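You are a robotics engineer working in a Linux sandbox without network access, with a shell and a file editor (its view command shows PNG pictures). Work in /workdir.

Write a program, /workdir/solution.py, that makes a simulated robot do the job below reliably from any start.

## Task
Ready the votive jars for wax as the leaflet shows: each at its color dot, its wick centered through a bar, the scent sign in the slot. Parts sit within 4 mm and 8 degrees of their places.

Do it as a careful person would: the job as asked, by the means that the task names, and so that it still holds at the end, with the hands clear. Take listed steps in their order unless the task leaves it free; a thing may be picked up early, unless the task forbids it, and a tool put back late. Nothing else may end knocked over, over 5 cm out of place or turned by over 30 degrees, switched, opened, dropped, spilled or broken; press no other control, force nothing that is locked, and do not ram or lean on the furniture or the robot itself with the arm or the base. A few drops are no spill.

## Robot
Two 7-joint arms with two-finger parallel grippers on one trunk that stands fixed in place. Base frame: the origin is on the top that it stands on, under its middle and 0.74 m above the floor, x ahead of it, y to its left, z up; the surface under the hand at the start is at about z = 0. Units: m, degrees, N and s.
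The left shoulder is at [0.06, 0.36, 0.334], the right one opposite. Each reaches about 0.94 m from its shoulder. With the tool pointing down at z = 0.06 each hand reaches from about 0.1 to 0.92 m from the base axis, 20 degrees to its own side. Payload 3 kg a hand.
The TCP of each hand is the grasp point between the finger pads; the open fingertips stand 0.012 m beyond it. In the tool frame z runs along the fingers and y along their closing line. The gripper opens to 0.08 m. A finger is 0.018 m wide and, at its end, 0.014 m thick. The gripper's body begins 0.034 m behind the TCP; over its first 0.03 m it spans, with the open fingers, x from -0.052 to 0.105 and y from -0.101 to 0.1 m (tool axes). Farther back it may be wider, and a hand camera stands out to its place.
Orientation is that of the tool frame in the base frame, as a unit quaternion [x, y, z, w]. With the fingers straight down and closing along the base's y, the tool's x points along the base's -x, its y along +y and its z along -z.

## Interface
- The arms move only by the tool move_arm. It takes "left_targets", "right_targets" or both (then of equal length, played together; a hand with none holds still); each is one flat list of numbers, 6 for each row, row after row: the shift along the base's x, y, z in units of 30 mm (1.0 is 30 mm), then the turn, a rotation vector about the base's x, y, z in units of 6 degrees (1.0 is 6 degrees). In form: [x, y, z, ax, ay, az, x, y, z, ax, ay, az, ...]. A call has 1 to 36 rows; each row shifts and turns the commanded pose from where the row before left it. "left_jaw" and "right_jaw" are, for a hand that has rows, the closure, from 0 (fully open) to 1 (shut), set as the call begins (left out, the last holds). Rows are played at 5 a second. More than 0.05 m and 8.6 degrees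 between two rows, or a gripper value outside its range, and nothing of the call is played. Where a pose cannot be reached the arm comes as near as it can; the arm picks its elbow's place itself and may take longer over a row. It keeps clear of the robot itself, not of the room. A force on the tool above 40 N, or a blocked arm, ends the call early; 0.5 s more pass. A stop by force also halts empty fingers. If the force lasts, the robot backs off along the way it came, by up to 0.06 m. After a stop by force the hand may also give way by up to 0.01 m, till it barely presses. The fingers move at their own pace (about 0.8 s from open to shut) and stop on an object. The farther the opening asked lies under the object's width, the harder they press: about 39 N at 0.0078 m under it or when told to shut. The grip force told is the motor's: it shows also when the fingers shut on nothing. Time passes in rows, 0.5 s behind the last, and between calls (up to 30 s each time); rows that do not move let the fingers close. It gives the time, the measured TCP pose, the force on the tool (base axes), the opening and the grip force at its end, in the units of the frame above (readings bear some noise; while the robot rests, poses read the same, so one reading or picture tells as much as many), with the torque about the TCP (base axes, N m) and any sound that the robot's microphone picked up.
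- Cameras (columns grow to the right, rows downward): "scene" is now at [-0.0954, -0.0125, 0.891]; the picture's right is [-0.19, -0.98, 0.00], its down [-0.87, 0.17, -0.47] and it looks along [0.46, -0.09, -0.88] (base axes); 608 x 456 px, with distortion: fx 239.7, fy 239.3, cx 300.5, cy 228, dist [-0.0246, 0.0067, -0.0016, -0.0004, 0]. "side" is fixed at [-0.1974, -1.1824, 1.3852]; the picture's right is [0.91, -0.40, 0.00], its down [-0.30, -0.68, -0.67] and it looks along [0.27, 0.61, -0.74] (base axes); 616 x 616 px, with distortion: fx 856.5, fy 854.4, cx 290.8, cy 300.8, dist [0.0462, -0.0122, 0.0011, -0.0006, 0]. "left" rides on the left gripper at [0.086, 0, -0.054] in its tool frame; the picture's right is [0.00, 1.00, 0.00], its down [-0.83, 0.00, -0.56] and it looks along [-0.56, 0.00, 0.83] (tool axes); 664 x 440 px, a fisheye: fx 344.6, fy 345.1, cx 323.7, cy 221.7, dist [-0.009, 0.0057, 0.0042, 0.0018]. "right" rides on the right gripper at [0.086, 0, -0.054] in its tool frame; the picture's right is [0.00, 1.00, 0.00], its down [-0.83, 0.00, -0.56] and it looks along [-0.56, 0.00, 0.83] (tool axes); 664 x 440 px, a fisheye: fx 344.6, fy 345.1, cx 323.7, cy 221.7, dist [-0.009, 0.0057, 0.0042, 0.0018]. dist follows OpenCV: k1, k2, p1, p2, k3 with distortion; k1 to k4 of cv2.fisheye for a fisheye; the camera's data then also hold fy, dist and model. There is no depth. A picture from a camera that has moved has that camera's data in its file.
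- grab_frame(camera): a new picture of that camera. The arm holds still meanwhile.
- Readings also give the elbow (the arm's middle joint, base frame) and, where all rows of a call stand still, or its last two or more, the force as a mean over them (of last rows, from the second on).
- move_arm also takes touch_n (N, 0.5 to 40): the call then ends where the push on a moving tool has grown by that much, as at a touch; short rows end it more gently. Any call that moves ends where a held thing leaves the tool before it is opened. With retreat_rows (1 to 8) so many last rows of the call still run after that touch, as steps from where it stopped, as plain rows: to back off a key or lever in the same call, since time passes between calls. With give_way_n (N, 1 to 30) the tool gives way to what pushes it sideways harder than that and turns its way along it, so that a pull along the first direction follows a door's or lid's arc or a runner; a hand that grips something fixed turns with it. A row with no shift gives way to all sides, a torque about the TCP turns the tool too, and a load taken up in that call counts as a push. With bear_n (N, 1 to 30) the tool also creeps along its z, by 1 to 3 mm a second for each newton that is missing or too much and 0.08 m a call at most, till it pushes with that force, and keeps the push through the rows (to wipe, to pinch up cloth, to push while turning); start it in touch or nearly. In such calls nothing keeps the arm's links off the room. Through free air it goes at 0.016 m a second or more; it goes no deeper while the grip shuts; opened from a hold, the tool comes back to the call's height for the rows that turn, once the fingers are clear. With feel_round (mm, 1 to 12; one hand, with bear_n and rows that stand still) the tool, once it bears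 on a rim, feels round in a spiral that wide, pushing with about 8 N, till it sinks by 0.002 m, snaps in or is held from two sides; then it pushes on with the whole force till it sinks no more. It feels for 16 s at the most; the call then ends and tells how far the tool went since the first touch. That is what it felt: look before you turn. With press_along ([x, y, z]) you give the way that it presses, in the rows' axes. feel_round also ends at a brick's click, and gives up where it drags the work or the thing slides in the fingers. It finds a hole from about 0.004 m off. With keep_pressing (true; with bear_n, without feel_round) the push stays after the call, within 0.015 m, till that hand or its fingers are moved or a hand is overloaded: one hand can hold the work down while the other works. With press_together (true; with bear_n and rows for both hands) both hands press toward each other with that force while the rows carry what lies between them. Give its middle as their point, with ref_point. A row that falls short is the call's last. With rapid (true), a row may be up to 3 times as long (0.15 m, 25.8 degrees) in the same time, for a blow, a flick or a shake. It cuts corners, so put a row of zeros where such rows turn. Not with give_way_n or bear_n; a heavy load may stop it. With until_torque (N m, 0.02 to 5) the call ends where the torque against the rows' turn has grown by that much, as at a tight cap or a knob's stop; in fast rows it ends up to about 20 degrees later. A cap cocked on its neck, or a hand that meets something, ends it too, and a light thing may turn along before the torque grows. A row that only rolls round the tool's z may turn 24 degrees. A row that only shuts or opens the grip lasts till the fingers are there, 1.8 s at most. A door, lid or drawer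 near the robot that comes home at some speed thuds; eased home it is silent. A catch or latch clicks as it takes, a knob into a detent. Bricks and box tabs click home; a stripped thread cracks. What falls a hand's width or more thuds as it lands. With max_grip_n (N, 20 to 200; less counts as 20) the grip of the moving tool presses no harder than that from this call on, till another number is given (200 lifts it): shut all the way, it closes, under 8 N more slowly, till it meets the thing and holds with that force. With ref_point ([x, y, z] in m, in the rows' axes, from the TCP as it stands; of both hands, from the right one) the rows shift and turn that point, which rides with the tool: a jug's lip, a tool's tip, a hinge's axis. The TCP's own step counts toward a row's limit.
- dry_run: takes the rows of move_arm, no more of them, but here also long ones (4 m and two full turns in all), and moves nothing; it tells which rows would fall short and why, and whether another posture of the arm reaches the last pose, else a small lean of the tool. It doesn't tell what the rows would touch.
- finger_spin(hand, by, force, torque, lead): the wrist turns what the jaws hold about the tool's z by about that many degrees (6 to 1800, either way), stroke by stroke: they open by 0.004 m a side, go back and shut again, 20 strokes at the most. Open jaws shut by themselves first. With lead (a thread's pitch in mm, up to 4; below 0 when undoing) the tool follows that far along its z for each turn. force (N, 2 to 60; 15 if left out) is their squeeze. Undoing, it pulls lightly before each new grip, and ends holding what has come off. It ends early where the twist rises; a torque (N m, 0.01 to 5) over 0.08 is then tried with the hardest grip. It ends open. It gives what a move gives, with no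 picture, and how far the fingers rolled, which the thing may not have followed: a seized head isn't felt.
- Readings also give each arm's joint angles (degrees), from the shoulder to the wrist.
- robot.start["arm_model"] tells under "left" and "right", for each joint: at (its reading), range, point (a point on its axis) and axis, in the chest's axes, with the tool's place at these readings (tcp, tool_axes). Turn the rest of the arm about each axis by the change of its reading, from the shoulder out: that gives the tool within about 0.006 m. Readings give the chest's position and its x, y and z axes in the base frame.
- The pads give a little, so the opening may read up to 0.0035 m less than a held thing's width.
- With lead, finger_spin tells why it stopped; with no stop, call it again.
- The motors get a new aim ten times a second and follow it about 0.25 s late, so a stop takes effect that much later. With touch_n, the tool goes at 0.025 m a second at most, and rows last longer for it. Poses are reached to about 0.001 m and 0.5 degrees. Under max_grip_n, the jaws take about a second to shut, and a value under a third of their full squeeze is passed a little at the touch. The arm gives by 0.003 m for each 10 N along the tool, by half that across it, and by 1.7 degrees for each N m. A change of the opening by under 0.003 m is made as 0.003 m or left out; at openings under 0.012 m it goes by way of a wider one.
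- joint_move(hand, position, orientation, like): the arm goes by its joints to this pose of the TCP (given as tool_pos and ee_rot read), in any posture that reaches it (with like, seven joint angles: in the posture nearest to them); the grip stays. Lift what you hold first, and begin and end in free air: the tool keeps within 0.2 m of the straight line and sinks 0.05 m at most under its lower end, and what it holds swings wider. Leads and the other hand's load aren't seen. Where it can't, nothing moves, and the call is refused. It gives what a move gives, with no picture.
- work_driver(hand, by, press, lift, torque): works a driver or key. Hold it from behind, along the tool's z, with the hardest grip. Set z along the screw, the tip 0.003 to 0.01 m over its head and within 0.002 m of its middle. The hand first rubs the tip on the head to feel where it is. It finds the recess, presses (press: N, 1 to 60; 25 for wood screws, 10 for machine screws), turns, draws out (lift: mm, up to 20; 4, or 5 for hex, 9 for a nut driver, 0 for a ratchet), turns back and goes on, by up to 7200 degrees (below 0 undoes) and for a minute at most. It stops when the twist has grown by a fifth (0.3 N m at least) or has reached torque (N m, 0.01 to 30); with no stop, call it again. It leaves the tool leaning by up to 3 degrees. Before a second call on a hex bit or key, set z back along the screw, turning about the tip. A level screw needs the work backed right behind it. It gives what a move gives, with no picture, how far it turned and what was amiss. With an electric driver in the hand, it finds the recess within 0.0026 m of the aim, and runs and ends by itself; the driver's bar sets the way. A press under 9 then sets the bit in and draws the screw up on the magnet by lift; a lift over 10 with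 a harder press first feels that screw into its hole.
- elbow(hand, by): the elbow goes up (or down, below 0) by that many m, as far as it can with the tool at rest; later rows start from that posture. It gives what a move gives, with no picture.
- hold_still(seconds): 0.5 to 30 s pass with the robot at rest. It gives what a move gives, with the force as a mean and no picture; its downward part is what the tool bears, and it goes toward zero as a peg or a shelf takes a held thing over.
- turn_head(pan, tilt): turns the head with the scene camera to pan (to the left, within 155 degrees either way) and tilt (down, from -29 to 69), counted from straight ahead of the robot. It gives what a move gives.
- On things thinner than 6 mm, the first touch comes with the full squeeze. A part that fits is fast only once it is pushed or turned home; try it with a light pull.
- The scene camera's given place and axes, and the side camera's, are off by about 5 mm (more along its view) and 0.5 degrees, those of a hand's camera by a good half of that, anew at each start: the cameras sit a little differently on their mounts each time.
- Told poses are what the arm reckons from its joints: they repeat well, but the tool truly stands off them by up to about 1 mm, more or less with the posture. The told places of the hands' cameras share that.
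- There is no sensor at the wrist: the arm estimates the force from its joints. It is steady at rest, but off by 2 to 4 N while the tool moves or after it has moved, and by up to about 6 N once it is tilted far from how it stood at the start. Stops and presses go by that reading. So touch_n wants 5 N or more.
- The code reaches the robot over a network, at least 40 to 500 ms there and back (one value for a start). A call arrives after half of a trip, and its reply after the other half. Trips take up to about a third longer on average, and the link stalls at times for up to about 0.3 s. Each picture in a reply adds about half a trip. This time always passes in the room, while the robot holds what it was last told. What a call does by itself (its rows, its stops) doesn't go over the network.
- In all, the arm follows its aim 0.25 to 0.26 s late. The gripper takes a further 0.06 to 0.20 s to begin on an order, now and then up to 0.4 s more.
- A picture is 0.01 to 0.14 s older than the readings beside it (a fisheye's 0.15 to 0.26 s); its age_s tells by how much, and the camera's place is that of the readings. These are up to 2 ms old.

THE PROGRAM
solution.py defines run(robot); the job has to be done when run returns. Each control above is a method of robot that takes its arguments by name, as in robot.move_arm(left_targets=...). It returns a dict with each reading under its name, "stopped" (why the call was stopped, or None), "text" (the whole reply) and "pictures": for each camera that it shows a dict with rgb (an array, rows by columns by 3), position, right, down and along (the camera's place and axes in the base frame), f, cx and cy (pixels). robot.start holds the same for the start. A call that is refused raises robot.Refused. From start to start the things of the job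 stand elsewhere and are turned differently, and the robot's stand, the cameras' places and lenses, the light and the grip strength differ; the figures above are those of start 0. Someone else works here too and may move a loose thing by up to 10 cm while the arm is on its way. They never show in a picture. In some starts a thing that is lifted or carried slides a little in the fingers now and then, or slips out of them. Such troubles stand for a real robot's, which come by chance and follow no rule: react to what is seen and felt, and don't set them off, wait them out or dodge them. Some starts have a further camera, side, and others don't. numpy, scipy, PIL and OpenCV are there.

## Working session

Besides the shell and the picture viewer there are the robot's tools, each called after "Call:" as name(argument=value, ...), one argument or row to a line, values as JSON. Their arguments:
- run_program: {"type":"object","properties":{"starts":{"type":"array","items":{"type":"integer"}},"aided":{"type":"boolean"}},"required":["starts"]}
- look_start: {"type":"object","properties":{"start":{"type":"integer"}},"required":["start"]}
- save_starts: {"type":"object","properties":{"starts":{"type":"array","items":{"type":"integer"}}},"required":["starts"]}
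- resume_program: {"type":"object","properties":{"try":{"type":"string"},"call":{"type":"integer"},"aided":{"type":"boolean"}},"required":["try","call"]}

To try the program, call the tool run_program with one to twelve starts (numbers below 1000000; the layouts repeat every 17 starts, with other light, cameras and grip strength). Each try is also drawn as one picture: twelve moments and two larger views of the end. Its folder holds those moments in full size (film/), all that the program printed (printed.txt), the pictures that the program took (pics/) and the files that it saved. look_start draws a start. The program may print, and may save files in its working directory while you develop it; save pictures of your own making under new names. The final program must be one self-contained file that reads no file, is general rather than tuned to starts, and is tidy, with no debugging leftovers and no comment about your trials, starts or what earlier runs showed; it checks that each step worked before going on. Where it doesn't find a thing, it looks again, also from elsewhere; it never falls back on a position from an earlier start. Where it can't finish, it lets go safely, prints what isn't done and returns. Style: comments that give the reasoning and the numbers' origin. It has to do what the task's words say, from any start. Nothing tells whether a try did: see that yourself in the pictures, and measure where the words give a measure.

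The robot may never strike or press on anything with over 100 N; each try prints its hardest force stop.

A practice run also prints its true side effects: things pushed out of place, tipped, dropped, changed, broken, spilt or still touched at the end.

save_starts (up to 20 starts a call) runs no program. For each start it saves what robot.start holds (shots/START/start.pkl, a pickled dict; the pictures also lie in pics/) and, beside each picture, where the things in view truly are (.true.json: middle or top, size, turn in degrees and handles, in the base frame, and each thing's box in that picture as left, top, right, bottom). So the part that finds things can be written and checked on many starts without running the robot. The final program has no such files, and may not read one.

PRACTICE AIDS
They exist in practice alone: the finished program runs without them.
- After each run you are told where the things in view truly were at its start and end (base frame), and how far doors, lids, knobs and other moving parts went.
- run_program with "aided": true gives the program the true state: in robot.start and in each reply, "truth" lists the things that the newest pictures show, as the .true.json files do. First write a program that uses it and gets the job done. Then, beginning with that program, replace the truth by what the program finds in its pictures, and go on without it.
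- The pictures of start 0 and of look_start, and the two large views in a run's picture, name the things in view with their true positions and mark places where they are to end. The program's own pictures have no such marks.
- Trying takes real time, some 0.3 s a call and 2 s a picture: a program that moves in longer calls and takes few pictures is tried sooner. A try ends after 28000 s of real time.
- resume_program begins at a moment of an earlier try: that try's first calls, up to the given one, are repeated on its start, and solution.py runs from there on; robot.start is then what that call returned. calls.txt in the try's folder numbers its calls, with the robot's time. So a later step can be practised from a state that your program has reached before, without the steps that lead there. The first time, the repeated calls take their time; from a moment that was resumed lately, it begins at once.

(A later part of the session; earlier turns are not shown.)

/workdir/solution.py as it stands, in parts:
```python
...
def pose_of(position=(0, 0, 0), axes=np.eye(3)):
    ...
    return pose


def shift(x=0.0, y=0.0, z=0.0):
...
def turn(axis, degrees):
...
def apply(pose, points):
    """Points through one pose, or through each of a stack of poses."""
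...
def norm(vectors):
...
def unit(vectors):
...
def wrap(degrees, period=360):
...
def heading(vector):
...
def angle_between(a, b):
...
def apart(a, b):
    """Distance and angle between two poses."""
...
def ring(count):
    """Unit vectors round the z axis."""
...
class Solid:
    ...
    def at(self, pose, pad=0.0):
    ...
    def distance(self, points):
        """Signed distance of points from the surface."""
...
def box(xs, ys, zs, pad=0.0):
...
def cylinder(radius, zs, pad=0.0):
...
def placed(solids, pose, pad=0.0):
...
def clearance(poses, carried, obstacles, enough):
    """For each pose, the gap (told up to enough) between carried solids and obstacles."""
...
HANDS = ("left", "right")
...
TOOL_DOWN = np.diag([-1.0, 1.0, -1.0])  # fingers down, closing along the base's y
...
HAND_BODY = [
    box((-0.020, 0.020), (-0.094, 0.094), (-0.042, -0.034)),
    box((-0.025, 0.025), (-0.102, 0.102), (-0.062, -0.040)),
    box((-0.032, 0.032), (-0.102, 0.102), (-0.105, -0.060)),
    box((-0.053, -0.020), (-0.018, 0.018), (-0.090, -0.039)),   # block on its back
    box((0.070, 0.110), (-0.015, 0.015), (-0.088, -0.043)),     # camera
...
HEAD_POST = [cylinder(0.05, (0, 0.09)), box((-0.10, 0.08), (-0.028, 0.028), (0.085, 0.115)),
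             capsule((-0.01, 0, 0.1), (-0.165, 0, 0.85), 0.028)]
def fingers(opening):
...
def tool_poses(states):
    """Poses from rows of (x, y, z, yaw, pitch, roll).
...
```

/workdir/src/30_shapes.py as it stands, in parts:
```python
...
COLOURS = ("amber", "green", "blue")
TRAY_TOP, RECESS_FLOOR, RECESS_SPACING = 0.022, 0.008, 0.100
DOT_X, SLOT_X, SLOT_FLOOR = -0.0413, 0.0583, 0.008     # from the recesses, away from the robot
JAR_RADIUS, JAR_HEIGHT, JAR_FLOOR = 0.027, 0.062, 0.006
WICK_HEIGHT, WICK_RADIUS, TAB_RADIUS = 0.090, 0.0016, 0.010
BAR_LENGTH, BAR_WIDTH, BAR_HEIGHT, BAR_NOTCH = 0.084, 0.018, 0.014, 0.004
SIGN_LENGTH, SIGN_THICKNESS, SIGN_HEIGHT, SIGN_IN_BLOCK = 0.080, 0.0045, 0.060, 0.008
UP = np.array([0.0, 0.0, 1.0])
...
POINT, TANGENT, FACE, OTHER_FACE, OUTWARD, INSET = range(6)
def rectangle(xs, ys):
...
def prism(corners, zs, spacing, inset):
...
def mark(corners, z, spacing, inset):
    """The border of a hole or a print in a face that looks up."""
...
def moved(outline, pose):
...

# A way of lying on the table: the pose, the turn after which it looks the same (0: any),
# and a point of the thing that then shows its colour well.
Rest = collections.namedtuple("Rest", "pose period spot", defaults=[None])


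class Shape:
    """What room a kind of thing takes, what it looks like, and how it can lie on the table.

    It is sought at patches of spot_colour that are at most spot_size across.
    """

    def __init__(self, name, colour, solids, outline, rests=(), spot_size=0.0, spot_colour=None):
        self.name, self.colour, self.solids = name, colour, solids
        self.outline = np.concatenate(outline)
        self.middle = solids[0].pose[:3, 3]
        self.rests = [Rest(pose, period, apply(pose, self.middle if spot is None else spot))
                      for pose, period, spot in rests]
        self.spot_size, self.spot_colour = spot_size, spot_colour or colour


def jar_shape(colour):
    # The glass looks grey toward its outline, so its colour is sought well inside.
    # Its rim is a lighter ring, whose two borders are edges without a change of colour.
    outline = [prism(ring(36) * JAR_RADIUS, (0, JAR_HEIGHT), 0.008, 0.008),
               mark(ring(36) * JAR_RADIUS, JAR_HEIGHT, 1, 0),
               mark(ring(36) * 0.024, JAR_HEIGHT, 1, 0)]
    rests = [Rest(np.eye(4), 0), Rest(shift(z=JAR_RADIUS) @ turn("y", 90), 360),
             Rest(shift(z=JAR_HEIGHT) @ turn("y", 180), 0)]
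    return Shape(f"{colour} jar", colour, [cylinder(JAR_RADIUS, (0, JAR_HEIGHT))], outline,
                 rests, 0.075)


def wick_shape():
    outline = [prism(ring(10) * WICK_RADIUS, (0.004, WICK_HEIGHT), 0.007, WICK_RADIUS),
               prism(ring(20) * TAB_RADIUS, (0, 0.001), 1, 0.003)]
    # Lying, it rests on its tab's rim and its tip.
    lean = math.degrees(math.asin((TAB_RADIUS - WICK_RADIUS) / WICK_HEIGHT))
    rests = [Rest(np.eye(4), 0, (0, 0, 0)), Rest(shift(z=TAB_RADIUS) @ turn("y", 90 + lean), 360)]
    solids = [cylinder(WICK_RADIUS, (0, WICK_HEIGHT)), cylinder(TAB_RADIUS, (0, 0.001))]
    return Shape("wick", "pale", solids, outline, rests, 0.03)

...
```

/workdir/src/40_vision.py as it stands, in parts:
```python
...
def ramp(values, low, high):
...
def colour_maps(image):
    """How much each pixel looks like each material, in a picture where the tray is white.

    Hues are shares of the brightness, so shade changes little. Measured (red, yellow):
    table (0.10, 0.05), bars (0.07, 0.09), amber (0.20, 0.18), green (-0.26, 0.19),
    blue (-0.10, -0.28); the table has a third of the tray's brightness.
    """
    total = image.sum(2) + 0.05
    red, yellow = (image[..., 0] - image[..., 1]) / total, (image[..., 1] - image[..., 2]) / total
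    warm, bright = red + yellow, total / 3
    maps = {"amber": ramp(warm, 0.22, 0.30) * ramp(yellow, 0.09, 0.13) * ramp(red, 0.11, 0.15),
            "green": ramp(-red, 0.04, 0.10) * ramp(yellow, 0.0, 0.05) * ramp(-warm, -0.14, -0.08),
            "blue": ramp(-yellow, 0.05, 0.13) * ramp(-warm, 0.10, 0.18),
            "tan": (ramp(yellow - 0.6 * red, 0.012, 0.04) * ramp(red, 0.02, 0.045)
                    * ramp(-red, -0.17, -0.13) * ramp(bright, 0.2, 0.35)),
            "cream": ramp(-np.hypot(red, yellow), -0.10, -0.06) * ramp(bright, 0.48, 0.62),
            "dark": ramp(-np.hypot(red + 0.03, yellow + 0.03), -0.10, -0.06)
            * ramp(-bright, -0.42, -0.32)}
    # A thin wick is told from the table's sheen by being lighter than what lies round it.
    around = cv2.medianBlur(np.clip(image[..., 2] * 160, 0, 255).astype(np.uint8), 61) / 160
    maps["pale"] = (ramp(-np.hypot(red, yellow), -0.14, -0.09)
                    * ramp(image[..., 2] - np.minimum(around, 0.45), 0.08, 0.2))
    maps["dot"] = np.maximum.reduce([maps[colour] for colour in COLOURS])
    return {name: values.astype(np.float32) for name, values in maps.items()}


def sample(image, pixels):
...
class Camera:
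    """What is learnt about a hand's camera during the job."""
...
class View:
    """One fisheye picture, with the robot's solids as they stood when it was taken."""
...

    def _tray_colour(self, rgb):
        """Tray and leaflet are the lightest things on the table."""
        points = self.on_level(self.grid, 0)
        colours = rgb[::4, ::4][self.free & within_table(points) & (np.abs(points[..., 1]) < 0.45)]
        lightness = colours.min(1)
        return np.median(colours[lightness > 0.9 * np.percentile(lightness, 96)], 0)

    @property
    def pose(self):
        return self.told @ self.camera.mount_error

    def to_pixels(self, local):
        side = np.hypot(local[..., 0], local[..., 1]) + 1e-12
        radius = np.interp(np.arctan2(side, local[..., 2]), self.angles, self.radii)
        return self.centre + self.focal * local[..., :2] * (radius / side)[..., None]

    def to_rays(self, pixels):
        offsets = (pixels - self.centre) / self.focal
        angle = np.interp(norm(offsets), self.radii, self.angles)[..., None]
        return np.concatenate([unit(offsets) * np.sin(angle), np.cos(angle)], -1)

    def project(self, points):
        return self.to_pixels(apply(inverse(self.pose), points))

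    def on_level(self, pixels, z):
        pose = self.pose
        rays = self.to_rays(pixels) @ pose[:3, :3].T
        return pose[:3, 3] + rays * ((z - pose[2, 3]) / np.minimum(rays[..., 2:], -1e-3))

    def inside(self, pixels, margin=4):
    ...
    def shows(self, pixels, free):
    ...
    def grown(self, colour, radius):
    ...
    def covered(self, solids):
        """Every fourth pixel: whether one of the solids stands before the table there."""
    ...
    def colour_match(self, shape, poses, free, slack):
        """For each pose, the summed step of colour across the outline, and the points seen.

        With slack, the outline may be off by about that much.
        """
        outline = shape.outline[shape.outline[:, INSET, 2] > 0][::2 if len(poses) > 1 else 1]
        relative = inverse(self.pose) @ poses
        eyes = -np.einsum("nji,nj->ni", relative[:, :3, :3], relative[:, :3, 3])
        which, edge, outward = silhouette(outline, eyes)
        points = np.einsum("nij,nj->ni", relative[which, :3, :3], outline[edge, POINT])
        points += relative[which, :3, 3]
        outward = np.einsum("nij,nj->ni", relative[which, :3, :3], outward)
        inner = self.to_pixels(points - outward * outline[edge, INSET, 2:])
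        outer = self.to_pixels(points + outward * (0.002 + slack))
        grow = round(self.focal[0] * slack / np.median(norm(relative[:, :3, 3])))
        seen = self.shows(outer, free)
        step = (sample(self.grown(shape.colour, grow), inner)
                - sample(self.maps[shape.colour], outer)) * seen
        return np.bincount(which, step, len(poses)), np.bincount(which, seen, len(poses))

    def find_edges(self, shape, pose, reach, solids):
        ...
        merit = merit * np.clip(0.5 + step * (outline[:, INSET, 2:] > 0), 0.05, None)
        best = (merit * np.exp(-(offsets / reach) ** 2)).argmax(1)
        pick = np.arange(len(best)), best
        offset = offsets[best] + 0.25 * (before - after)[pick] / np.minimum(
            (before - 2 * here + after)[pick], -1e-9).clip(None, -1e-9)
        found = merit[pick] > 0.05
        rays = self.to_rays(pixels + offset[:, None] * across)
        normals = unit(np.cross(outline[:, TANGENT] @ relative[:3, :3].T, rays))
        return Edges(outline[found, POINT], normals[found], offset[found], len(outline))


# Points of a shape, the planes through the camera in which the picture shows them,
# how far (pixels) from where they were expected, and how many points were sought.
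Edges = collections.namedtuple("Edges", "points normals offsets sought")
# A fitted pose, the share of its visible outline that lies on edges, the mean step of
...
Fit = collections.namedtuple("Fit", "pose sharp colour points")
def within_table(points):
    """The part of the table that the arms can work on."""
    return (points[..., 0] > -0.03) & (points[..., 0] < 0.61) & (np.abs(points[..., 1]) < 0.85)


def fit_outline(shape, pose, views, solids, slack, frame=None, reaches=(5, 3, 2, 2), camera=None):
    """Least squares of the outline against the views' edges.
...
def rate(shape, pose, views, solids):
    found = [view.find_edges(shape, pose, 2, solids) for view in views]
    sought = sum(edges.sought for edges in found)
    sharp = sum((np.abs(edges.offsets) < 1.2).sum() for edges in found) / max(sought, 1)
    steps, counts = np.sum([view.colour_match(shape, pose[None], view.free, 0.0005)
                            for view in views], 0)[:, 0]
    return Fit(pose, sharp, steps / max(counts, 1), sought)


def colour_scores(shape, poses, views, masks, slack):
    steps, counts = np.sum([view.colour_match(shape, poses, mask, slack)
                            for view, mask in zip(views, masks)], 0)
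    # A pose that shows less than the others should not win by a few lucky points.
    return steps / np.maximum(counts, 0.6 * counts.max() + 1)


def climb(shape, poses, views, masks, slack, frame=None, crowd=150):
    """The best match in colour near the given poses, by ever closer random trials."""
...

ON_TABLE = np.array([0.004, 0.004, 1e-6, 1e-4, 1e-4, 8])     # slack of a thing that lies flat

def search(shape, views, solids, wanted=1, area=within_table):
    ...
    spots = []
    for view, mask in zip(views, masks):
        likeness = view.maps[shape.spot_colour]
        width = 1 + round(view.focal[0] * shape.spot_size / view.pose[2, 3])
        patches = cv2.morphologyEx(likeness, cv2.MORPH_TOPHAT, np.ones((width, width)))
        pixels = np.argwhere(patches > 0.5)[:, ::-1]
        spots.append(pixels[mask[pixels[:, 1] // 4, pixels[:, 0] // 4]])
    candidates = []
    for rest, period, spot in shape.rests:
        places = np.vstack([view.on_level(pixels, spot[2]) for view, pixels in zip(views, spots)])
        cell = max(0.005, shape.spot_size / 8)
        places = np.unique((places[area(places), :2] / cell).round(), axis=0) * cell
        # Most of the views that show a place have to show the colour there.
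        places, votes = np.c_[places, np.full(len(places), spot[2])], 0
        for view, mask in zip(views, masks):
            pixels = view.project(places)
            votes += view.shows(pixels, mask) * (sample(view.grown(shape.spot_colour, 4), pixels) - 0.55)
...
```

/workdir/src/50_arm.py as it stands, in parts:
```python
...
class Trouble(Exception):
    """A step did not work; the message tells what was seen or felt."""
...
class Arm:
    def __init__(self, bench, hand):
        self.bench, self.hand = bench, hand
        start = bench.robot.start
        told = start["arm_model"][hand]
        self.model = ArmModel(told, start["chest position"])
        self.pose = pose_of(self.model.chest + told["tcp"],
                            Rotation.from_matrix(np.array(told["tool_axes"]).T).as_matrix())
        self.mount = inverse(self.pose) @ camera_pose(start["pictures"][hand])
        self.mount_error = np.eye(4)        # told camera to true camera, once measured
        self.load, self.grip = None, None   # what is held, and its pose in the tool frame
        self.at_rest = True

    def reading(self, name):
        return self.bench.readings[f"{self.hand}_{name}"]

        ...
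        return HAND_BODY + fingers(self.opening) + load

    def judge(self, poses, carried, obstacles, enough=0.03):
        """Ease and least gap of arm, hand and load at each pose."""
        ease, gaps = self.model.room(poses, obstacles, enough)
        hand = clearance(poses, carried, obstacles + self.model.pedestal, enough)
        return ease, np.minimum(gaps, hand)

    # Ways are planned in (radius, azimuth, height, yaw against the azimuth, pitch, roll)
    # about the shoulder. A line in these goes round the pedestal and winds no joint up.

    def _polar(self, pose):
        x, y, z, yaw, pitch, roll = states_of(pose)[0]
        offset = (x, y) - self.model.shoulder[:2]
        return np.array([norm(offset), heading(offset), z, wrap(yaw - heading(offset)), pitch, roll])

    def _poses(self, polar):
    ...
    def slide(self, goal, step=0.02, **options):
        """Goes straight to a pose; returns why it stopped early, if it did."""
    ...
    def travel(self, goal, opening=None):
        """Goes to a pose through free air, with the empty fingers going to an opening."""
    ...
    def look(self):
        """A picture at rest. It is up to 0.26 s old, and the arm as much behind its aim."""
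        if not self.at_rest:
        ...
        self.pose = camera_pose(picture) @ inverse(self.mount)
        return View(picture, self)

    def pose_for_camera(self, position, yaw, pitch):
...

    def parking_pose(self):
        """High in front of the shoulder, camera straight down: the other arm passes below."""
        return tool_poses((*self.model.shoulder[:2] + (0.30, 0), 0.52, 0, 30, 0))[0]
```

```bash
cd /workdir; python3 - <<'E'
p='/workdir/src/30_shapes.py'; s=open(p).read()
a=s.index('# A way of lying on the table')
s=s[:a]+'''# A way of lying on the table: the pose, the turn after which it looks the same (0: any),
# how many regrips it is from the usual way, and a point that then shows the thing's colour.
Rest = collections.namedtuple("Rest", "pose period steps spot", defaults=[0, None])
# A way of holding: the tool's pose in the thing's frame, the width held, and a cost.
Grip = collections.namedtuple("Grip", "pose width cost")
PAD = np.array([(x, 0, z) for x in np.linspace(-0.008, 0.008, 17)
                for z in np.linspace(-0.005, 0.011, 17)])


class Shape:
    """What room a kind of thing takes, what it looks like, and how it lies and is held.

    It is sought at patches of spot_colour that are at most spot_size across. Turned about
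    its z by any multiple of symmetry (degrees), it is the same thing.
    """

    def __init__(self, name, colour, solids, outline, rests=(), spot_size=0.0, symmetry=360,
                 spot_colour=None):
        self.name, self.colour, self.solids = name, colour, solids
        self.outline = np.concatenate(outline)
        self.middle = solids[0].pose[:3, 3]
        self.rests = [rest._replace(spot=apply(rest.pose, rest.spot or self.middle))
                      for rest in rests]
        self.spot_size, self.spot_colour = spot_size, spot_colour or colour
        self.is_round = symmetry < 90
        self.spins = np.array([turn("z", angle) for angle in range(0, 360, symmetry)])
        self.grips = []

    def add_grips(self, frame, width, cost, backs):
        """Grips that close along the frame's y, coming from all round it.

        The TCP stays back from the frame's origin by one of backs. A grip costs the more,
        the less the pads cover and the more it leans from the thing's upright.
        """
        grips = []
        for angle, back in itertools.product(range(-165, 181, 15), backs):
            pose = frame @ turn("y", angle) @ pose_of(axes=TOOL_DOWN) @ shift(z=-back)
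            pad = apply(pose, PAD)
            cover = np.mean(np.min([solid.distance(pad) for solid in self.solids], 0) < 0)
            if cover and clearance(pose[None], HAND_BODY, self.solids, 0.01)[0] > 0.004:
                grips.append((pose, cover, cost + (min(abs(angle), 90) / 60) ** 2))
        most = max(cover for _, cover, _ in grips)
        self.grips += [Grip(pose, width, price + 0.6 * (1 - cover / most))
                       for pose, cover, price in grips if cover > 0.22 * most]

    def nearest(self, pose, reference):
        """Of the poses that are the same thing, the one turned least from the reference."""
        relative = pose[:3, :3].T @ reference[:3, :3]
        angle = heading((relative[0, 0] + relative[1, 1], relative[1, 0] - relative[0, 1]))
        step = 360 / len(self.spins)
        return pose @ turn("z", angle if self.is_round else step * round(angle / step))

    def error(self, pose, goal):
        """Distance of the middle and angle between two poses of it."""
        return (norm(apply(pose, self.middle) - apply(goal, self.middle)),
                apart(pose, self.nearest(goal, pose))[1])

    def rest_of(self, pose):
        return min(self.rests, key=lambda rest: rest.steps * 1e-3 + (
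            abs(pose[2, 2] - rest.pose[2, 2]) if self.is_round else
            norm(np.abs(pose[2, :2]) - np.abs(rest.pose[2, :2])) + abs(pose[2, 2] - rest.pose[2, 2])))


def jar_shape(colour):
    # The glass looks grey toward its outline, so its colour is sought well inside.
    # Its rim is a lighter ring, whose two borders are edges without a change of colour.
    outline = [prism(ring(36) * JAR_RADIUS, (0, JAR_HEIGHT), 0.008, 0.008),
               mark(ring(36) * JAR_RADIUS, JAR_HEIGHT, 1, 0),
               mark(ring(36) * 0.024, JAR_HEIGHT, 1, 0)]
    rests = [Rest(np.eye(4), 0), Rest(shift(z=JAR_RADIUS) @ turn("y", 90), 360, 1),
             Rest(shift(z=JAR_HEIGHT) @ turn("y", 180), 0, 2)]
    jar = Shape(f"{colour} jar", colour, [cylinder(JAR_RADIUS, (0, JAR_HEIGHT))], outline,
                rests, 0.075, 15)
    jar.add_grips(shift(z=JAR_HEIGHT - 0.012), 2 * JAR_RADIUS, 0, [0])
    jar.add_grips(shift(z=0.012), 2 * JAR_RADIUS, 0.5, [0])
    return jar


def wick_shape():
    outline = [prism(ring(10) * WICK_RADIUS, (0.004, WICK_HEIGHT), 0.007, WICK_RADIUS),
               prism(ring(20) * TAB_RADIUS, (0, 0.001), 1, 0.003)]
    # Lying, it rests on its tab's rim and its tip.
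    lean = math.degrees(math.asin((TAB_RADIUS - WICK_RADIUS) / WICK_HEIGHT))
    rests = [Rest(np.eye(4), 0, 0, (0, 0, 0)),
             Rest(shift(z=TAB_RADIUS) @ turn("y", 90 + lean), 360, 1)]
    solids = [cylinder(WICK_RADIUS, (0, WICK_HEIGHT)), cylinder(TAB_RADIUS, (0, 0.001))]
    wick = Shape("wick", "pale", solids, outline, rests, 0.03, 15)
    wick.add_grips(shift(z=WICK_HEIGHT - 0.009), 2 * WICK_RADIUS, 0, [0])
    # Near its tab a lying wick is high enough off the table for the fingers' corners.
    wick.add_grips(shift(z=0.035), 2 * WICK_RADIUS, 1, [0.008, 0.0105, 0.013])
    return wick


def bar_shape():
    half, foot, notch = BAR_LENGTH / 2, 0.030, 0.0275
    profile = np.array([(-half, 0), (-foot, 0), (-notch, BAR_NOTCH), (notch, BAR_NOTCH),
                        (foot, 0), (half, 0), (half, BAR_HEIGHT), (-half, BAR_HEIGHT)])
    body = prism(np.pad(profile, ((0, 0), (0, 1))), (-BAR_WIDTH / 2, BAR_WIDTH / 2), 0.0045, 0.004)
    outline = [moved(body, turn("x", 90)), mark(ring(12) * 0.0025, BAR_HEIGHT, 1, 0.002)]
    rests = [Rest(np.eye(4), 180), Rest(shift(z=half) @ turn("y", 90), 360, 1),
             Rest(shift(z=BAR_WIDTH / 2) @ turn("x", 90), 360, 2),
             Rest(shift(z=BAR_HEIGHT) @ turn("x", 180), 180, 2)]
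    ys = (-BAR_WIDTH / 2, BAR_WIDTH / 2)
    solids = [box((-half, half), ys, (BAR_NOTCH, BAR_HEIGHT))]
    solids += [box((side * foot, side * half), ys, (0, BAR_NOTCH)) for side in (-1, 1)]
    bar = Shape("bar", "tan", solids, outline, rests, 0.045, 180)
    for x in (0, -0.015, 0.015, -0.03, 0.03):
        bar.add_grips(shift(x, 0, 0.009), BAR_WIDTH, 15 * abs(x), [0.004, 0.0085, 0.0115])
    for x, side in itertools.product((-0.034, 0.034), (-90, 90)):
        bar.add_grips(shift(x, 0, BAR_HEIGHT / 2) @ turn("x", side), BAR_HEIGHT, 1, [0.003, 0.008])
    return bar


def plain_box(name, colour, size, spacing, inset, rest, spot_size, symmetry=180):
    xs, ys, zs = (-size[0] / 2, size[0] / 2), (-size[1] / 2, size[1] / 2), (0, size[2])
    return Shape(name, colour, [box(xs, ys, zs)], [prism(rectangle(xs, ys), zs, spacing, inset)],
                 [rest], spot_size, symmetry)


def sign_shape():
    """Its print is on the face toward -y."""
    flat = Rest(shift(z=SIGN_THICKNESS / 2) @ turn("x", -90), 180, 2)
    sign = plain_box("sign", "dark", (SIGN_LENGTH, SIGN_THICKNESS, SIGN_HEIGHT), 0.004, 0.002,
                     flat, 0.08, 360)
    for x, side in itertools.product((0, -0.022, 0.022, -0.031, 0.031), (0, 180)):
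        sign.add_grips(shift(x, 0, SIGN_HEIGHT) @ turn("z", side), SIGN_THICKNESS, 10 * abs(x),
                       [-0.003, 0.001, 0.004])
    return sign


def tray_shape():
    xs, ys = (-0.0522, 0.0747), (-0.150, 0.150)
    body = prism(rectangle(xs, ys), (0, TRAY_TOP), 0.008, 0.004)
    # The foot's edge lies in the tray's own shadow; only the top's edges are sharp.
    outline = [body[body[:, OTHER_FACE, 2] > 0.5],
               mark(rectangle((SLOT_X - 0.00315, SLOT_X + 0.00315), (-0.041, 0.041)),
                    TRAY_TOP, 0.005, 0.003)]
    outline += [mark(ring(16) * 0.007 + (DOT_X, i * RECESS_SPACING, 0), TRAY_TOP, 1, 0.002)
                for i in (-1, 0, 1)]
    lugs = box((-0.011, 0.011), (-0.169, 0.169), (0, 0.005))
    return Shape("tray", "cream", [box(xs, ys, (0, TRAY_TOP)), lugs], outline,
                 [Rest(np.eye(4), 360, 0, (DOT_X, 0, TRAY_TOP))], 0.02, spot_colour="dot")


def leaflet_shape():
    """A board that leans back at 60 degrees from its origin, on a foot and a prop."""
    lean, xs, ys = turn("y", -60.2), (0, 0.305), (-0.21, 0.21)
    board = prism(rectangle(xs, ys), (-0.004, 0), 0.015, 0.004)
    solids = [box(xs, ys, (-0.05, 0)).at(lean), box((0.002, 0.195), ys, (0, 0.006)),
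              box((0.1, 0.195), ys, (0, 0.17))]
    return Shape("leaflet", "cream", solids, [moved(board[board[:, OTHER_FACE, 2] > 0.5], lean)])


JARS = {colour: jar_shape(colour) for colour in COLOURS}
WICK, BAR, SIGN = wick_shape(), bar_shape(), sign_shape()
TRAY, LEAFLET = tray_shape(), leaflet_shape()
BLOCK = plain_box("sign block", "tan", (0.094, 0.032, 0.026), 0.005, 0.004,
                  Rest(np.eye(4), 180), 0.06)
WAX_BOX = plain_box("wax box", "tan", (0.16, 0.10, 0.14), 0.012, 0.006, Rest(np.eye(4), 180), 0.2)
TIN = Shape("oil tin", "olive", [cylinder(0.035, (0, 0.11))],
            [prism(ring(24) * 0.035, (0, 0.11), 0.01, 0.006)], [Rest(np.eye(4), 0)], 0.1)
'''
open(p,'w').write(s)

p='/workdir/src/40_vision.py'; s=open(p).read()
s=s.replace('''            "dark": ramp(-np.hypot(red + 0.03, yellow + 0.03), -0.10, -0.06)
            * ramp(-bright, -0.42, -0.32)}''','''            "dark": (ramp(-np.hypot(red + 0.015, yellow + 0.025), -0.09, -0.05)
                     * ramp(-bright, -0.46, -0.36)),
            "olive": ramp(-red, 0.01, 0.04) * ramp(yellow, 0.11, 0.16) * ramp(warm, 0.03, 0.08)}''')
s=s.replace("for rest, period, spot in shape.rests:","for rest, period, _, spot in shape.rests:")
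s=s.replace('''        return Edges(outline[found, POINT], normals[found], offset[found], len(outline))
''','''        inner, outer = [sample(self.maps[shape.colour], self.to_pixels(apply(
            relative, outline[:, POINT] + outward * by))) for by in (-outline[:, INSET, 2:], 0.003)]
        return Edges(outline[found, POINT], normals[found], offset[found], len(outline),
                     (inner - outer)[outline[:, INSET, 2] > 0])
''')
s=s.replace('''# Points of a shape, the planes through the camera in which the picture shows them,
# how far (pixels) from where they were expected, and how many points were sought.
Edges = collections.namedtuple("Edges", "points normals offsets sought")''','''# Points of a shape, the planes through the camera in which the picture shows them, how far
# (pixels) from where they were expected, how many were sought, and the steps of colour there.
Edges = collections.namedtuple("Edges", "points normals offsets sought steps")''')
s=s.replace('''    steps, counts = np.sum([view.colour_match(shape, pose[None], view.free, 0.0005)
                            for view in views], 0)[:, 0]
    return Fit(pose, sharp, steps / max(counts, 1), sought)''','''    steps = np.concatenate([edges.steps for edges in found])
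    return Fit(pose, sharp, steps.sum() / max(len(steps), 1), sought)''')
s=s.replace("[::2 if len(poses) > 1 else 1]","[::2]")
s=s.replace("(points[..., 0] < 0.61)","(points[..., 0] < 0.72)")
a=s.index("ON_TABLE = ")
s=s[:a]+'''def open_parts(views, solids):
    """For each view, the pixels that neither the robot nor these solids cover."""
    return [view.free & ~view.covered(placed(solids, np.eye(4), 0.002)) for view in views]


def evidence(fit):
    """Grows with the length of outline explained; an outline laid at random gets about 0."""
    return fit.points * (fit.sharp + fit.colour / 2 - 0.5)


def is_sure(fit):
    return fit.points >= 15 and fit.sharp > 0.5 and fit.colour > 0.2


def follow(shape, pose, views, solids, slack, frame=None):
    """Fits a shape that is expected near a pose."""
    slack = np.array(slack, float)
    starts = pose, climb(shape, pose[None], views, open_parts(views, solids), slack, frame)
    return max((fit_outline(shape, start, views, solids, slack, frame, (8, 5, 3, 2))
                for start in starts), key=evidence)


def flat_slack(shape, pose, shift_by, turn_by):
    """The slack of a thing that lies on a level top, whose height the arm tells to 1 mm."""
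    stands = shape.is_round and abs(pose[2, 2]) > 0.9
    return np.array([shift_by, shift_by, 0.0007, 0.1, 0.1, 0.01 if stands else turn_by])


def candidates_at_rest(shape, rest, views, masks, level, area):
    """Poses of a shape in one of its rests, wherever the views show its colour."""
    spot, places = rest.spot + level * UP, []
    for view, mask in zip(views, masks):
        width = 1 + round(view.focal[0] * shape.spot_size / (view.pose[2, 3] - spot[2]))
        patches = cv2.morphologyEx(view.maps[shape.spot_colour], cv2.MORPH_TOPHAT,
                                   np.ones((width, width)))
        pixels = np.argwhere(patches > 0.5)[:, ::-1]
        places.append(view.on_level(pixels[mask[pixels[:, 1] // 4, pixels[:, 0] // 4]], spot[2]))
    places, cell = np.vstack(places), max(0.005, shape.spot_size / 10)
    places = np.unique((places[area(places), :2] / cell).round(), axis=0) * cell
    places, votes = np.c_[places, np.full(len(places), spot[2])], 0
    # Most of the views that show a place have to show the colour there.
    for view, mask in zip(views, masks):
        pixels = view.project(places)
        votes += view.shows(pixels, mask) * (sample(view.grown(shape.spot_colour, 4), pixels) - 0.5)
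    spun = np.array([turn("z", yaw) @ shift(-spot[0], -spot[1], level) @ rest.pose
                     for yaw in range(0, rest.period or 1, 15)])
    poses = np.repeat(spun[None], (votes > 0).sum(), 0)
    poses[:, :, :2, 3] += places[votes > 0, None, :2]
    return poses.reshape(-1, 4, 4)


def search(shape, views, solids, level=0.0, area=within_table, tries=3):
    """Fits of a shape at rest on a level top, apart from the known solids, best first."""
    masks, found = open_parts(views, solids), []
    groups = [candidates_at_rest(shape, rest, views, masks, level, area) for rest in shape.rests]
    poses = np.concatenate(groups)
    if not len(poses):
        return []
    rests = np.repeat(np.arange(len(groups)), [len(group) for group in groups])
    middles = apply(poses, shape.middle[None])[:, 0]
    scores = colour_scores(shape, poses, views, masks, max(0.004, shape.spot_size / 20))
    for _ in range(tries):
        if scores.max() < 0.2:
            break
        place, trials = middles[scores.argmax()], []
        # Each way of lying there is tried, and each also turned end for end.
        for index, rest in enumerate(shape.rests):
            near = np.where((norm(middles - place) < 0.05) & (rests == index), scores, -1)
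            best = [poses[i] for i in np.argsort(-near)[:12] if near[i] > 0.7 * scores.max()]
            for pose in best[:1] + [pose for pose in best if apart(pose, best[0])[1] > 60][:1]:
                slack = flat_slack(shape, pose, max(0.004, shape.spot_size / 15), 8)
                pose = climb(shape, pose[None], views, masks, slack, crowd=60)
                fit = fit_outline(shape, pose, views, solids, slack)
                trials.append((evidence(fit) * (0.85 if rest.steps else 1), fit))
        merit, fit = max(trials, key=lambda trial: trial[0])
        scores[norm(middles - place) < 0.02] = -1
        if is_sure(fit):
            found.append((merit, fit))
            solids = solids + placed(shape.solids, fit.pose)
            for solid in solids[-len(shape.solids):]:
                scores[solid.distance(middles) < 0.012] = -1
    return [fit for _, fit in sorted(found, key=lambda entry: -entry[0])]
'''
s=s.replace('''    steps, counts = np.sum([view.colour_match(shape, poses, mask, slack)
                            for view, mask in zip(views, masks)], 0)
    # A pose that shows less than the others should not win by a few lucky points.
    return steps / np.maximum(counts, 0.6 * counts.max() + 1)''','''    steps, counts = np.hstack([
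        np.sum([view.colour_match(shape, part, mask, slack) for view, mask in zip(views, masks)], 0)
        for part in np.array_split(poses, 1 + len(poses) // 3000)])
    # A pose that shows little should not win by a few lucky points.
    return steps / (counts + 8)''')
open(p,'w').write(s)

p='/workdir/src/50_arm.py'; s=open(p).read()
s=s.replace('''        self.mount_error = np.eye(4)        # told camera to true camera, once measured
''','''        self.camera = Camera()
''')
s=s.replace('''        self.at_rest = True

    def reading''','''        self.at_rest = True
        self.parked_solids = []

    def reading''')
s=s.replace('''        return View(picture, self)
''','''        other = self.bench.other(self)
        screens = placed(HAND_BODY[:3] + fingers(self.opening), self.pose, 0.001)
        screens += self.model.links(self.reading("joint angles"))[:7] + self.model.pedestal
        return View(picture, self.camera,
                    screens + other.solids() + other.model.pedestal + HEAD_POST)
''')
s=s.replace('''    # Ways are planned in''','''    def grade(self, poses, opening, obstacles, rise):
        """What it costs to come down by rise to each pose: infinite where it can't be done."""
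        # Fingers at most 65 degrees from straight down, closing nearly level.
        costs = np.where((poses[:, 2, 2] < -0.42) & (np.abs(poses[:, 2, 1]) < 0.3), 0, np.inf)
        for share in (0, 1, 0.5):
            index = np.flatnonzero(np.isfinite(costs))
            if not len(index):
                break
            trial = shift(z=share * rise) @ poses[index]
            ease, gaps = self.judge(trial, HAND_BODY, obstacles, 0.02)
            tips = clearance(trial, fingers(opening), obstacles, 0.004)
            cost = 1.5 * (1 - ease) ** 2 + 2.5 * (1 - gaps / 0.02) ** 2 + 0.3 * (1 - tips / 0.004)
            cost[(ease < 0.05) | (gaps < 0.003) | (tips < 0.0007)] = np.inf
            costs[index] = np.maximum(costs[index], cost)
        return costs

    # Ways are planned in''')
s=s.replace('''    def parking_pose(self):
        """High in front of the shoulder, camera straight down: the other arm passes below."""
        return tool_poses((*self.model.shoulder[:2] + (0.30, 0), 0.52, 0, 30, 0))[0]
''','''    @property
    def parking_pose(self):
        """High in front of the shoulder, so that the other arm passes below."""
        return tool_poses((*self.model.shoulder[:2] + (0.30, 0), 0.52, 0, 30, 0))[0]

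    @property
    def is_parked(self):
        return apart(self.pose, self.parking_pose)[0] < 0.02

    def park(self):
        if not self.is_parked:
            self.travel(self.parking_pose)
        self.parked_solids = self.solids()
''')
open(p,'w').write(s)
E
cat > src/60_bench.py <<'E'


# ----------------------------------------------------------------------------
# The bench: what is known about the things, and looking for them
# ----------------------------------------------------------------------------

class Thing:
    def __init__(self, shape, pose):
        self.shape, self.pose = shape, pose

    def solids(self, pad=0.0):
        return placed(self.shape.solids, self.pose, pad)

    @property
    def middle(self):
        return apply(self.pose, self.shape.middle)


TABLE = box((-2, 2), (-2, 2), (-1, 0))
# The wall behind the table, and the shelf on it.
BACK_WALL = [box((0.77, 2), (-2, 2), (-1, 2)), box((0.62, 2), (-2, 2), (0.76, 2))]
# Until the table has been seen: no part is over 0.1 m high, and the leaflet not over 0.27 m.
UNSEEN = [box((-2, 2), (-2, 2), (-1, 0.12)), box((0.42, 2), (-2, 2), (-1, 0.28))]


class Bench:
    def __init__(self, robot):
        self.robot, self.readings = robot, robot.start
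        self.arms = [Arm(self, hand) for hand in HANDS]
        self.things, self.unseen = [], UNSEEN
        self.tray = None
        self.known_ys = [y for arm in self.arms for y in (arm.pose[1, 3], arm.model.shoulder[1])]

    def other(self, arm):
        return self.arms[1 - self.arms.index(arm)]

    def all(self, shape):
        return [thing for thing in self.things if thing.shape is shape]

    def solids(self, but=(), pad=0.0):
        return [solid for thing in self.things if thing not in but for solid in thing.solids(pad)]

    def surroundings(self, but=()):
        """Everything but the arms. The room beside the table is unknown, so the arms keep
        within a hand's width and a bit of where things or the robot are known to stand."""
        ys = self.known_ys + [thing.middle[1] for thing in self.things if thing.shape.grips]
        sides = [box((-2, 2), (max(ys) + 0.21, 3), (-1, 2)),
                 box((-2, 2), (-3, min(ys) - 0.24), (-1, 2))]
        return ([TABLE] + BACK_WALL + sides + self.unseen + placed(HEAD_POST, np.eye(4), 0.008)
                + self.solids(but))

    def obstacles(self, arm, but=(), parked=False):
        """What an arm has to keep clear of, with the other arm as it stands or parked."""
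        other = self.other(arm)
        links = other.parked_solids if parked else other.solids()
        return (self.surroundings([*but, arm.load]) + placed(links, np.eye(4), 0.012)
                + placed(other.model.pedestal, np.eye(4), 0.005))

    def look_from(self, arm, position, yaw, pitch):
        """A view from about there, or None where the arm has no way."""
        self.other(arm).park()
        for rise in (0, 0.06):
            try:
                arm.travel(arm.pose_for_camera(position + rise * UP, yaw, pitch), 0.0)
                return arm.look()
            except NoWay:
                continue
        return None

    def look_at(self, arm, point, distance, yaw, pitch):
        """A view with the point in the open upper part of the picture. The yaw counts from
        the way that the arm reaches."""
        yaw += heading(point - arm.model.shoulder)
        camera = tool_poses((0, 0, 0, yaw, pitch, 0))[0] @ arm.mount
        return self.look_from(arm, point - distance * apply(pose_of(axes=camera[:3, :3]),
                                                            unit(np.array([0, -0.1, 1]))), yaw, pitch)

    def overview(self, arm, offset=0.0):
        """From 0.44 m a picture spans the middle of the table, or one side's near or far half."""
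        side = arm.model.shoulder[1]
        places = ((0.34, 0, 34), (0.36, 1.15 * side, 12), (0.33, side, 42))
        views = [self.look_from(arm, np.array([x, y - np.sign(side) * offset, 0.44]), 0, pitch)
                 for x, y, pitch in places]
        return [view for view in views if view]

    def clear_the_view(self):
        """Both hands go straight up, then to their parking places, the outer one first."""
        for arm in self.arms:
            arm.slide(shift(z=max(0, 0.32 - arm.pose[2, 3])) @ arm.pose)
        arms = sorted(self.arms, key=lambda arm: -abs(arm.pose[1, 3]))
        try:
            arms[0].park()
        except NoWay:
            arms.reverse()
            arms[0].park()
        arms[1].park()

    def find_tray(self, arm, views):
        for offset in (0.1, -0.1, None):
            fits = [fit for view in views for fit in search(TRAY, [view], [], tries=2)]
            if fits or offset is None:
                break
            views = self.overview(arm, offset)
        if not fits:
            raise Trouble("the tray was not found")
        self.tray = Thing(TRAY, max(fits, key=evidence).pose)
        self.things.append(self.tray)

    def calibrate(self, arm, views):
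        """Finds how the camera truly sits on its hand, from views of the tray from all round."""
        middle = apply(self.tray.pose, (0, 0, TRAY_TOP))
        inward = -np.sign(arm.model.shoulder[1])
        close = [self.look_at(arm, middle, 0.27, inward * yaw, pitch)
                 for yaw, pitch in ((-60, 30), (0, 0), (60, 30), (120, 20))]
        views = views + [view for view in close if view]
        fit = fit_outline(TRAY, self.tray.pose, views, [], np.array([.01, .01, .0003, .05, .05, 3]),
                          reaches=(10, 7, 4, 3, 2, 2), camera=arm.camera)
        if fit.sharp < 0.7:
            raise Trouble(f"the {arm.hand} camera's views of the tray do not agree")
        self.tray.pose = shift(*fit.pose[:2, 3]) @ turn("z", heading(fit.pose[:3, 0]))
        return views

    def find_leaflet(self, views):
        """It stands behind the tray and faces the robot."""
        poses = np.array([self.tray.pose @ shift(x, y) @ turn("z", yaw)
                          for x in np.arange(0.08, 0.3, 0.015) for y in np.arange(-0.24, 0.25, 0.03)
                          for yaw in range(-32, 33, 4)])
        masks = open_parts(views, self.solids())
        best = poses[np.argsort(-colour_scores(LEAFLET, poses, views, masks, 0.01))[:6]]
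        slack = flat_slack(LEAFLET, best[0], 0.012, 3)
        fit = fit_outline(LEAFLET, climb(LEAFLET, best, views, masks, slack), views,
                          self.solids(), slack)
        if is_sure(fit):
            self.things.append(Thing(LEAFLET, fit.pose))
        return is_sure(fit)

    def find_sign_in_block(self, views):
        """The sign's print faces the robot, as it is to do in the tray."""
        for block in self.all(BLOCK):
            pose = block.pose @ shift(z=SIGN_IN_BLOCK) @ turn("z", 180 * (block.pose[0, 1] < 0))
            fit = fit_outline(SIGN, pose, views, self.solids(), np.array([1e-3] * 3 + [1, 1, 1]))
            if fit.sharp > 0.4 and fit.colour > 0.1:
                return [fit]
        return []

    def add_missing(self, views, stock):
        """Looks for as many of each shape as are missing; tells whether all are known now."""
        for shape, count in stock:
            missing = count - len(self.all(shape))
            if missing > 0:
                fits = self.find_sign_in_block(views) if shape is SIGN else []
                fits = fits or search(shape, views, self.solids(), tries=missing + 3)
                self.things += [Thing(shape, fit.pose) for fit in fits[:missing]]
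        return all(len(self.all(shape)) >= count for shape, count in stock)

    def survey(self):
        self.clear_the_view()
        views, close = [], []
        for arm in self.arms[::-1]:
            own = self.overview(arm)
            if not self.tray:
                self.find_tray(arm, own)
            views += own
            if not self.all(LEAFLET) and self.find_leaflet(views):
                self.unseen = UNSEEN[:1]
            close += self.calibrate(arm, own)[len(own):]
        for leaflet in self.all(LEAFLET):
            leaflet.pose = fit_outline(LEAFLET, leaflet.pose, views + close, self.tray.solids(),
                                       flat_slack(LEAFLET, leaflet.pose, 0.01, 2)).pose
        self.add_missing(views, [(WAX_BOX, 1), (TIN, 1)])
        for offset in (0.12, -0.08):
            if self.add_missing(views, STOCK):
                break
            views = [view for arm in self.arms for view in self.overview(arm, offset)]
        self.unseen = [] if self.all(LEAFLET) else [
            box((0.1, 2), (-0.4, 0.4), (-1, 0.28)).at(self.tray.pose)]
        return views + close


STOCK = [*((jar, 1) for jar in JARS.values()), (BLOCK, 1), (SIGN, 1), (BAR, 3), (WICK, 3)]
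E
cat > dev/spy.py <<'E'


import pickle, time
class Spy:
    def __init__(s, robot): s.r=robot; s.start=robot.start; s.log=[]; s.last=robot.start; s.truth=[]; s.tag=''; s.calls=0; s.Refused=robot.Refused
    def __getattr__(s, name):
        f=getattr(s.r,name)
        def g(**kw):
            r=f(**kw); s.calls+=1
            if name=='grab_frame':
                s.truth=r.get('truth') or []
                s.log.append((s.tag,kw['camera'],r['pictures'][kw['camera']],dict({k:v for k,v in s.last.items() if k not in('pictures','text')},truth=s.truth)))
            elif name!='dry_run': s.last=r
            return r
        return g
KEYS={'wick':'tabbed','bar':'wick bar','sign':'scent sign','oil tin':'tin','wax box':'soy','sign block':'block'}
def true_err(truth,shape,pose):
    key=KEYS.get(shape.name,shape.name.split()[0]); T=[t for t in truth if key in t['name']]
    if not T: return '(no truth)'
    c=apply(pose,(0.0965,0,.133) if shape is LEAFLET else (0,0,0.007) if shape is BAR else shape.middle); t=min(T,key=lambda t:norm(c-t['centre']))
    return f"err{np.round((c-t['centre'])*1000,1)}"+('' if shape.is_round else f" y{wrap(heading(pose[:3,0])-t['yaw'],90):.1f}")+f" t{angle_between(pose[:3,2],UP):.0f}/{t['tilt']}"
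E
cat > dev/e6.py <<'E'
def run(robot):
    spy=Spy(robot); b=Bench(spy)
    try:
        b.survey()
        T={(t['name'],tuple(t['centre'])):t for l in spy.log for t in l[3]['truth']}
        for a in b.arms: print(a.hand,np.round(a.camera.mount_error[:3,3]*1000,1),end=' ')
        print(len(spy.log),'pics')
        print('; '.join(f"{t.shape.name} {true_err(list(T.values()),t.shape,t.pose)}" for t in b.things[1:]).replace('  ',' '))
    finally:
        pickle.dump(spy.log,open('log.pkl','wb'))
E
cat src/*.py dev/spy.py dev/e6.py > solution.py; time python3 -c "
exec(open('solution.py').read())
for s in (JARS['blue'],WICK,BAR,SIGN): print(s.name,len(s.grips),len(s.outline))"
```

```text
blue jar 26 396
wick 69 180
bar 396 144
sign 302 148
real	0m1.721s
user	0m1.738s
sys	0m0.058s
```

Call:
run_program(
  starts=[0,14],
  aided=true,
)

```text
start 0: the program ran to its end; ended at 77 s after 64 calls; force stops 0; side effects: none; picture: runs/009_start0/film.png
truly, at the start (base frame, m): amber votive jar middle [0.437, 0.102, 0.031], turned -127.0 degrees; tabbed wick middle [0.215, -0.281, 0.045], turned -99.0 degrees; wick bar middle [0.391, -0.345, 0.007], turned -16.0 degrees; green votive jar middle [0.487, 0.253, 0.031], turned -95.0 degrees; tabbed wick middle [0.319, -0.404, 0.045], turned -128.0 degrees; wick bar middle [0.471, -0.432, 0.007], turned -48.0 degrees; blue votive jar middle [0.238, 0.131, 0.031], turned -57.0 degrees; tabbed wick middle [0.195, -0.4, 0.006], turned -110.0 degrees; wick bar middle [0.438, -0.507, 0.007], turned 6.0 degrees; scent sign middle [0.548, -0.323, 0.038], turned -95.0 degrees; leaflet middle [0.64, 0.004, 0.133], turned -87.0 degrees; sign block middle [0.548, -0.323, 0.013], turned -95.0 degrees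; scent oil tin middle [0.699, -0.62, 0.055], turned 0.0 degrees
truly, at the end (base frame, m): amber votive jar middle [0.437, 0.102, 0.031], turned -127.0 degrees; tabbed wick middle [0.215, -0.281, 0.045], turned -99.0 degrees; wick bar middle [0.391, -0.345, 0.007], turned -16.0 degrees; green votive jar middle [0.487, 0.253, 0.031], turned -95.0 degrees; tabbed wick middle [0.319, -0.404, 0.045], turned -128.0 degrees; wick bar middle [0.471, -0.432, 0.007], turned -48.0 degrees; blue votive jar middle [0.238, 0.131, 0.031], turned -57.0 degrees; tabbed wick middle [0.195, -0.4, 0.006], turned -110.0 degrees; wick bar middle [0.438, -0.507, 0.007], turned 6.0 degrees; scent sign middle [0.548, -0.323, 0.038], turned -95.0 degrees; leaflet middle [0.64, 0.004, 0.133], turned -87.0 degrees; sign block middle [0.548, -0.323, 0.013], turned -95.0 degrees
left [ 0.9 -3.6  2.4] right [-0.1 -1.   4.3] 14 pics
leaflet err[2.5 6.8 2. ] y-0.1 t0/0; wax box err[ 34.1 -27.4  0.3] y-0.1 t0/0; oil tin (no truth); amber jar err[0.5 0.1 0.9] t0/0; green jar err[-0.  0.3 1.3] t0/0; blue jar err[-1.1 2.2 0.6] t0/0; sign block err[ 0.4 -0.3 0.9] y0.4 t0/0; sign err[ 0.3 -0.1 0.6] y0.2 t0/0; bar err[ 0.7 -1.3 0.3] y-0.1 t0/0; bar err[1.1 0.5 1.5] y0.4 t0/0; bar err[0.5 0. 1.3] y-0.0 t0/0; wick err[ 0.1 -0.8 -0.7] t0/0; wick err[-1.4 -0.5 1.4] t95/96; wick err[283.9 200.4 -39. ] t95/0

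start 14: the program ran to its end; ended at 72 s after 64 calls; force stops 0; side effects: none; picture: runs/009_start14/film.png
truly, at the start (base frame, m): amber votive jar middle [0.251, 0.194, 0.031], turned -24.0 degrees; tabbed wick middle [0.126, -0.136, 0.045], turned -101.0 degrees; wick bar middle [0.304, -0.198, 0.007], turned -14.0 degrees; green votive jar middle [0.45, 0.095, 0.031], turned 0.0 degrees; tabbed wick middle [0.322, -0.354, 0.045], turned -91.0 degrees; wick bar middle [0.275, -0.291, 0.007], turned 94.0 degrees; blue votive jar middle [0.091, 0.203, 0.031], turned 16.0 degrees; tabbed wick middle [0.217, -0.365, 0.045], turned -109.0 degrees; wick bar middle [0.4, -0.336, 0.007], turned -127.0 degrees; scent sign middle [0.513, -0.248, 0.038], turned -79.0 degrees; leaflet middle [0.611, 0.064, 0.133], turned -89.0 degrees; scent oil tin middle [0.649, -0.52, 0.055], turned 0.0 degrees; sign block middle [0.513, -0.248, 0.013], turned -79.0 degrees
truly, at the end (base frame, m): amber votive jar middle [0.251, 0.194, 0.031], turned -24.0 degrees; tabbed wick middle [0.126, -0.136, 0.045], turned -101.0 degrees; wick bar middle [0.304, -0.198, 0.007], turned -14.0 degrees; green votive jar middle [0.45, 0.095, 0.031], turned 0.0 degrees; tabbed wick middle [0.322, -0.354, 0.045], turned -91.0 degrees; wick bar middle [0.275, -0.291, 0.007], turned 94.0 degrees; blue votive jar middle [0.091, 0.203, 0.031], turned 16.0 degrees; tabbed wick middle [0.217, -0.365, 0.045], turned -109.0 degrees; wick bar middle [0.4, -0.336, 0.007], turned -127.0 degrees; scent sign middle [0.513, -0.248, 0.038], turned -79.0 degrees; leaflet middle [0.611, 0.064, 0.133], turned -89.0 degrees; sign block middle [0.513, -0.248, 0.013], turned -79.0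 degrees
left [-0.6  2.   0.5] right [-1.  -2.2 -2.4] 14 pics
leaflet err[0. 0.1 3.7] y-0.0 t0/0; wax box err[ 0. -0.1 0.5] y-0.0 t0/0; oil tin err[ 6.8 -15.5  1.8] y1.1 t0/0; amber jar err[-1.6 1.5 -1.7] t0/0; green jar err[-0.  0.  0.8] t0/0; blue jar err[-0.6 0.1 0.3] t0/0; sign block err[-0.7 -0.8 1.3] y0.4 t0/0; sign err[-0.4 -1.  0.2] y0.3 t0/0; bar err[-1.4 0.3 -0.5] y-0.4 t0/0; bar err[-0.6 -0.3 0.2] y-0.5 t0/0; bar err[-0.3 0.1 0.3] y0.3 t0/0; wick err[-1.5 -0. -1.5] t0/0; wick err[123.5 10.9 -40.3] t95/0; wick err[ 31.8 179.5 -39.7] t95/0
```

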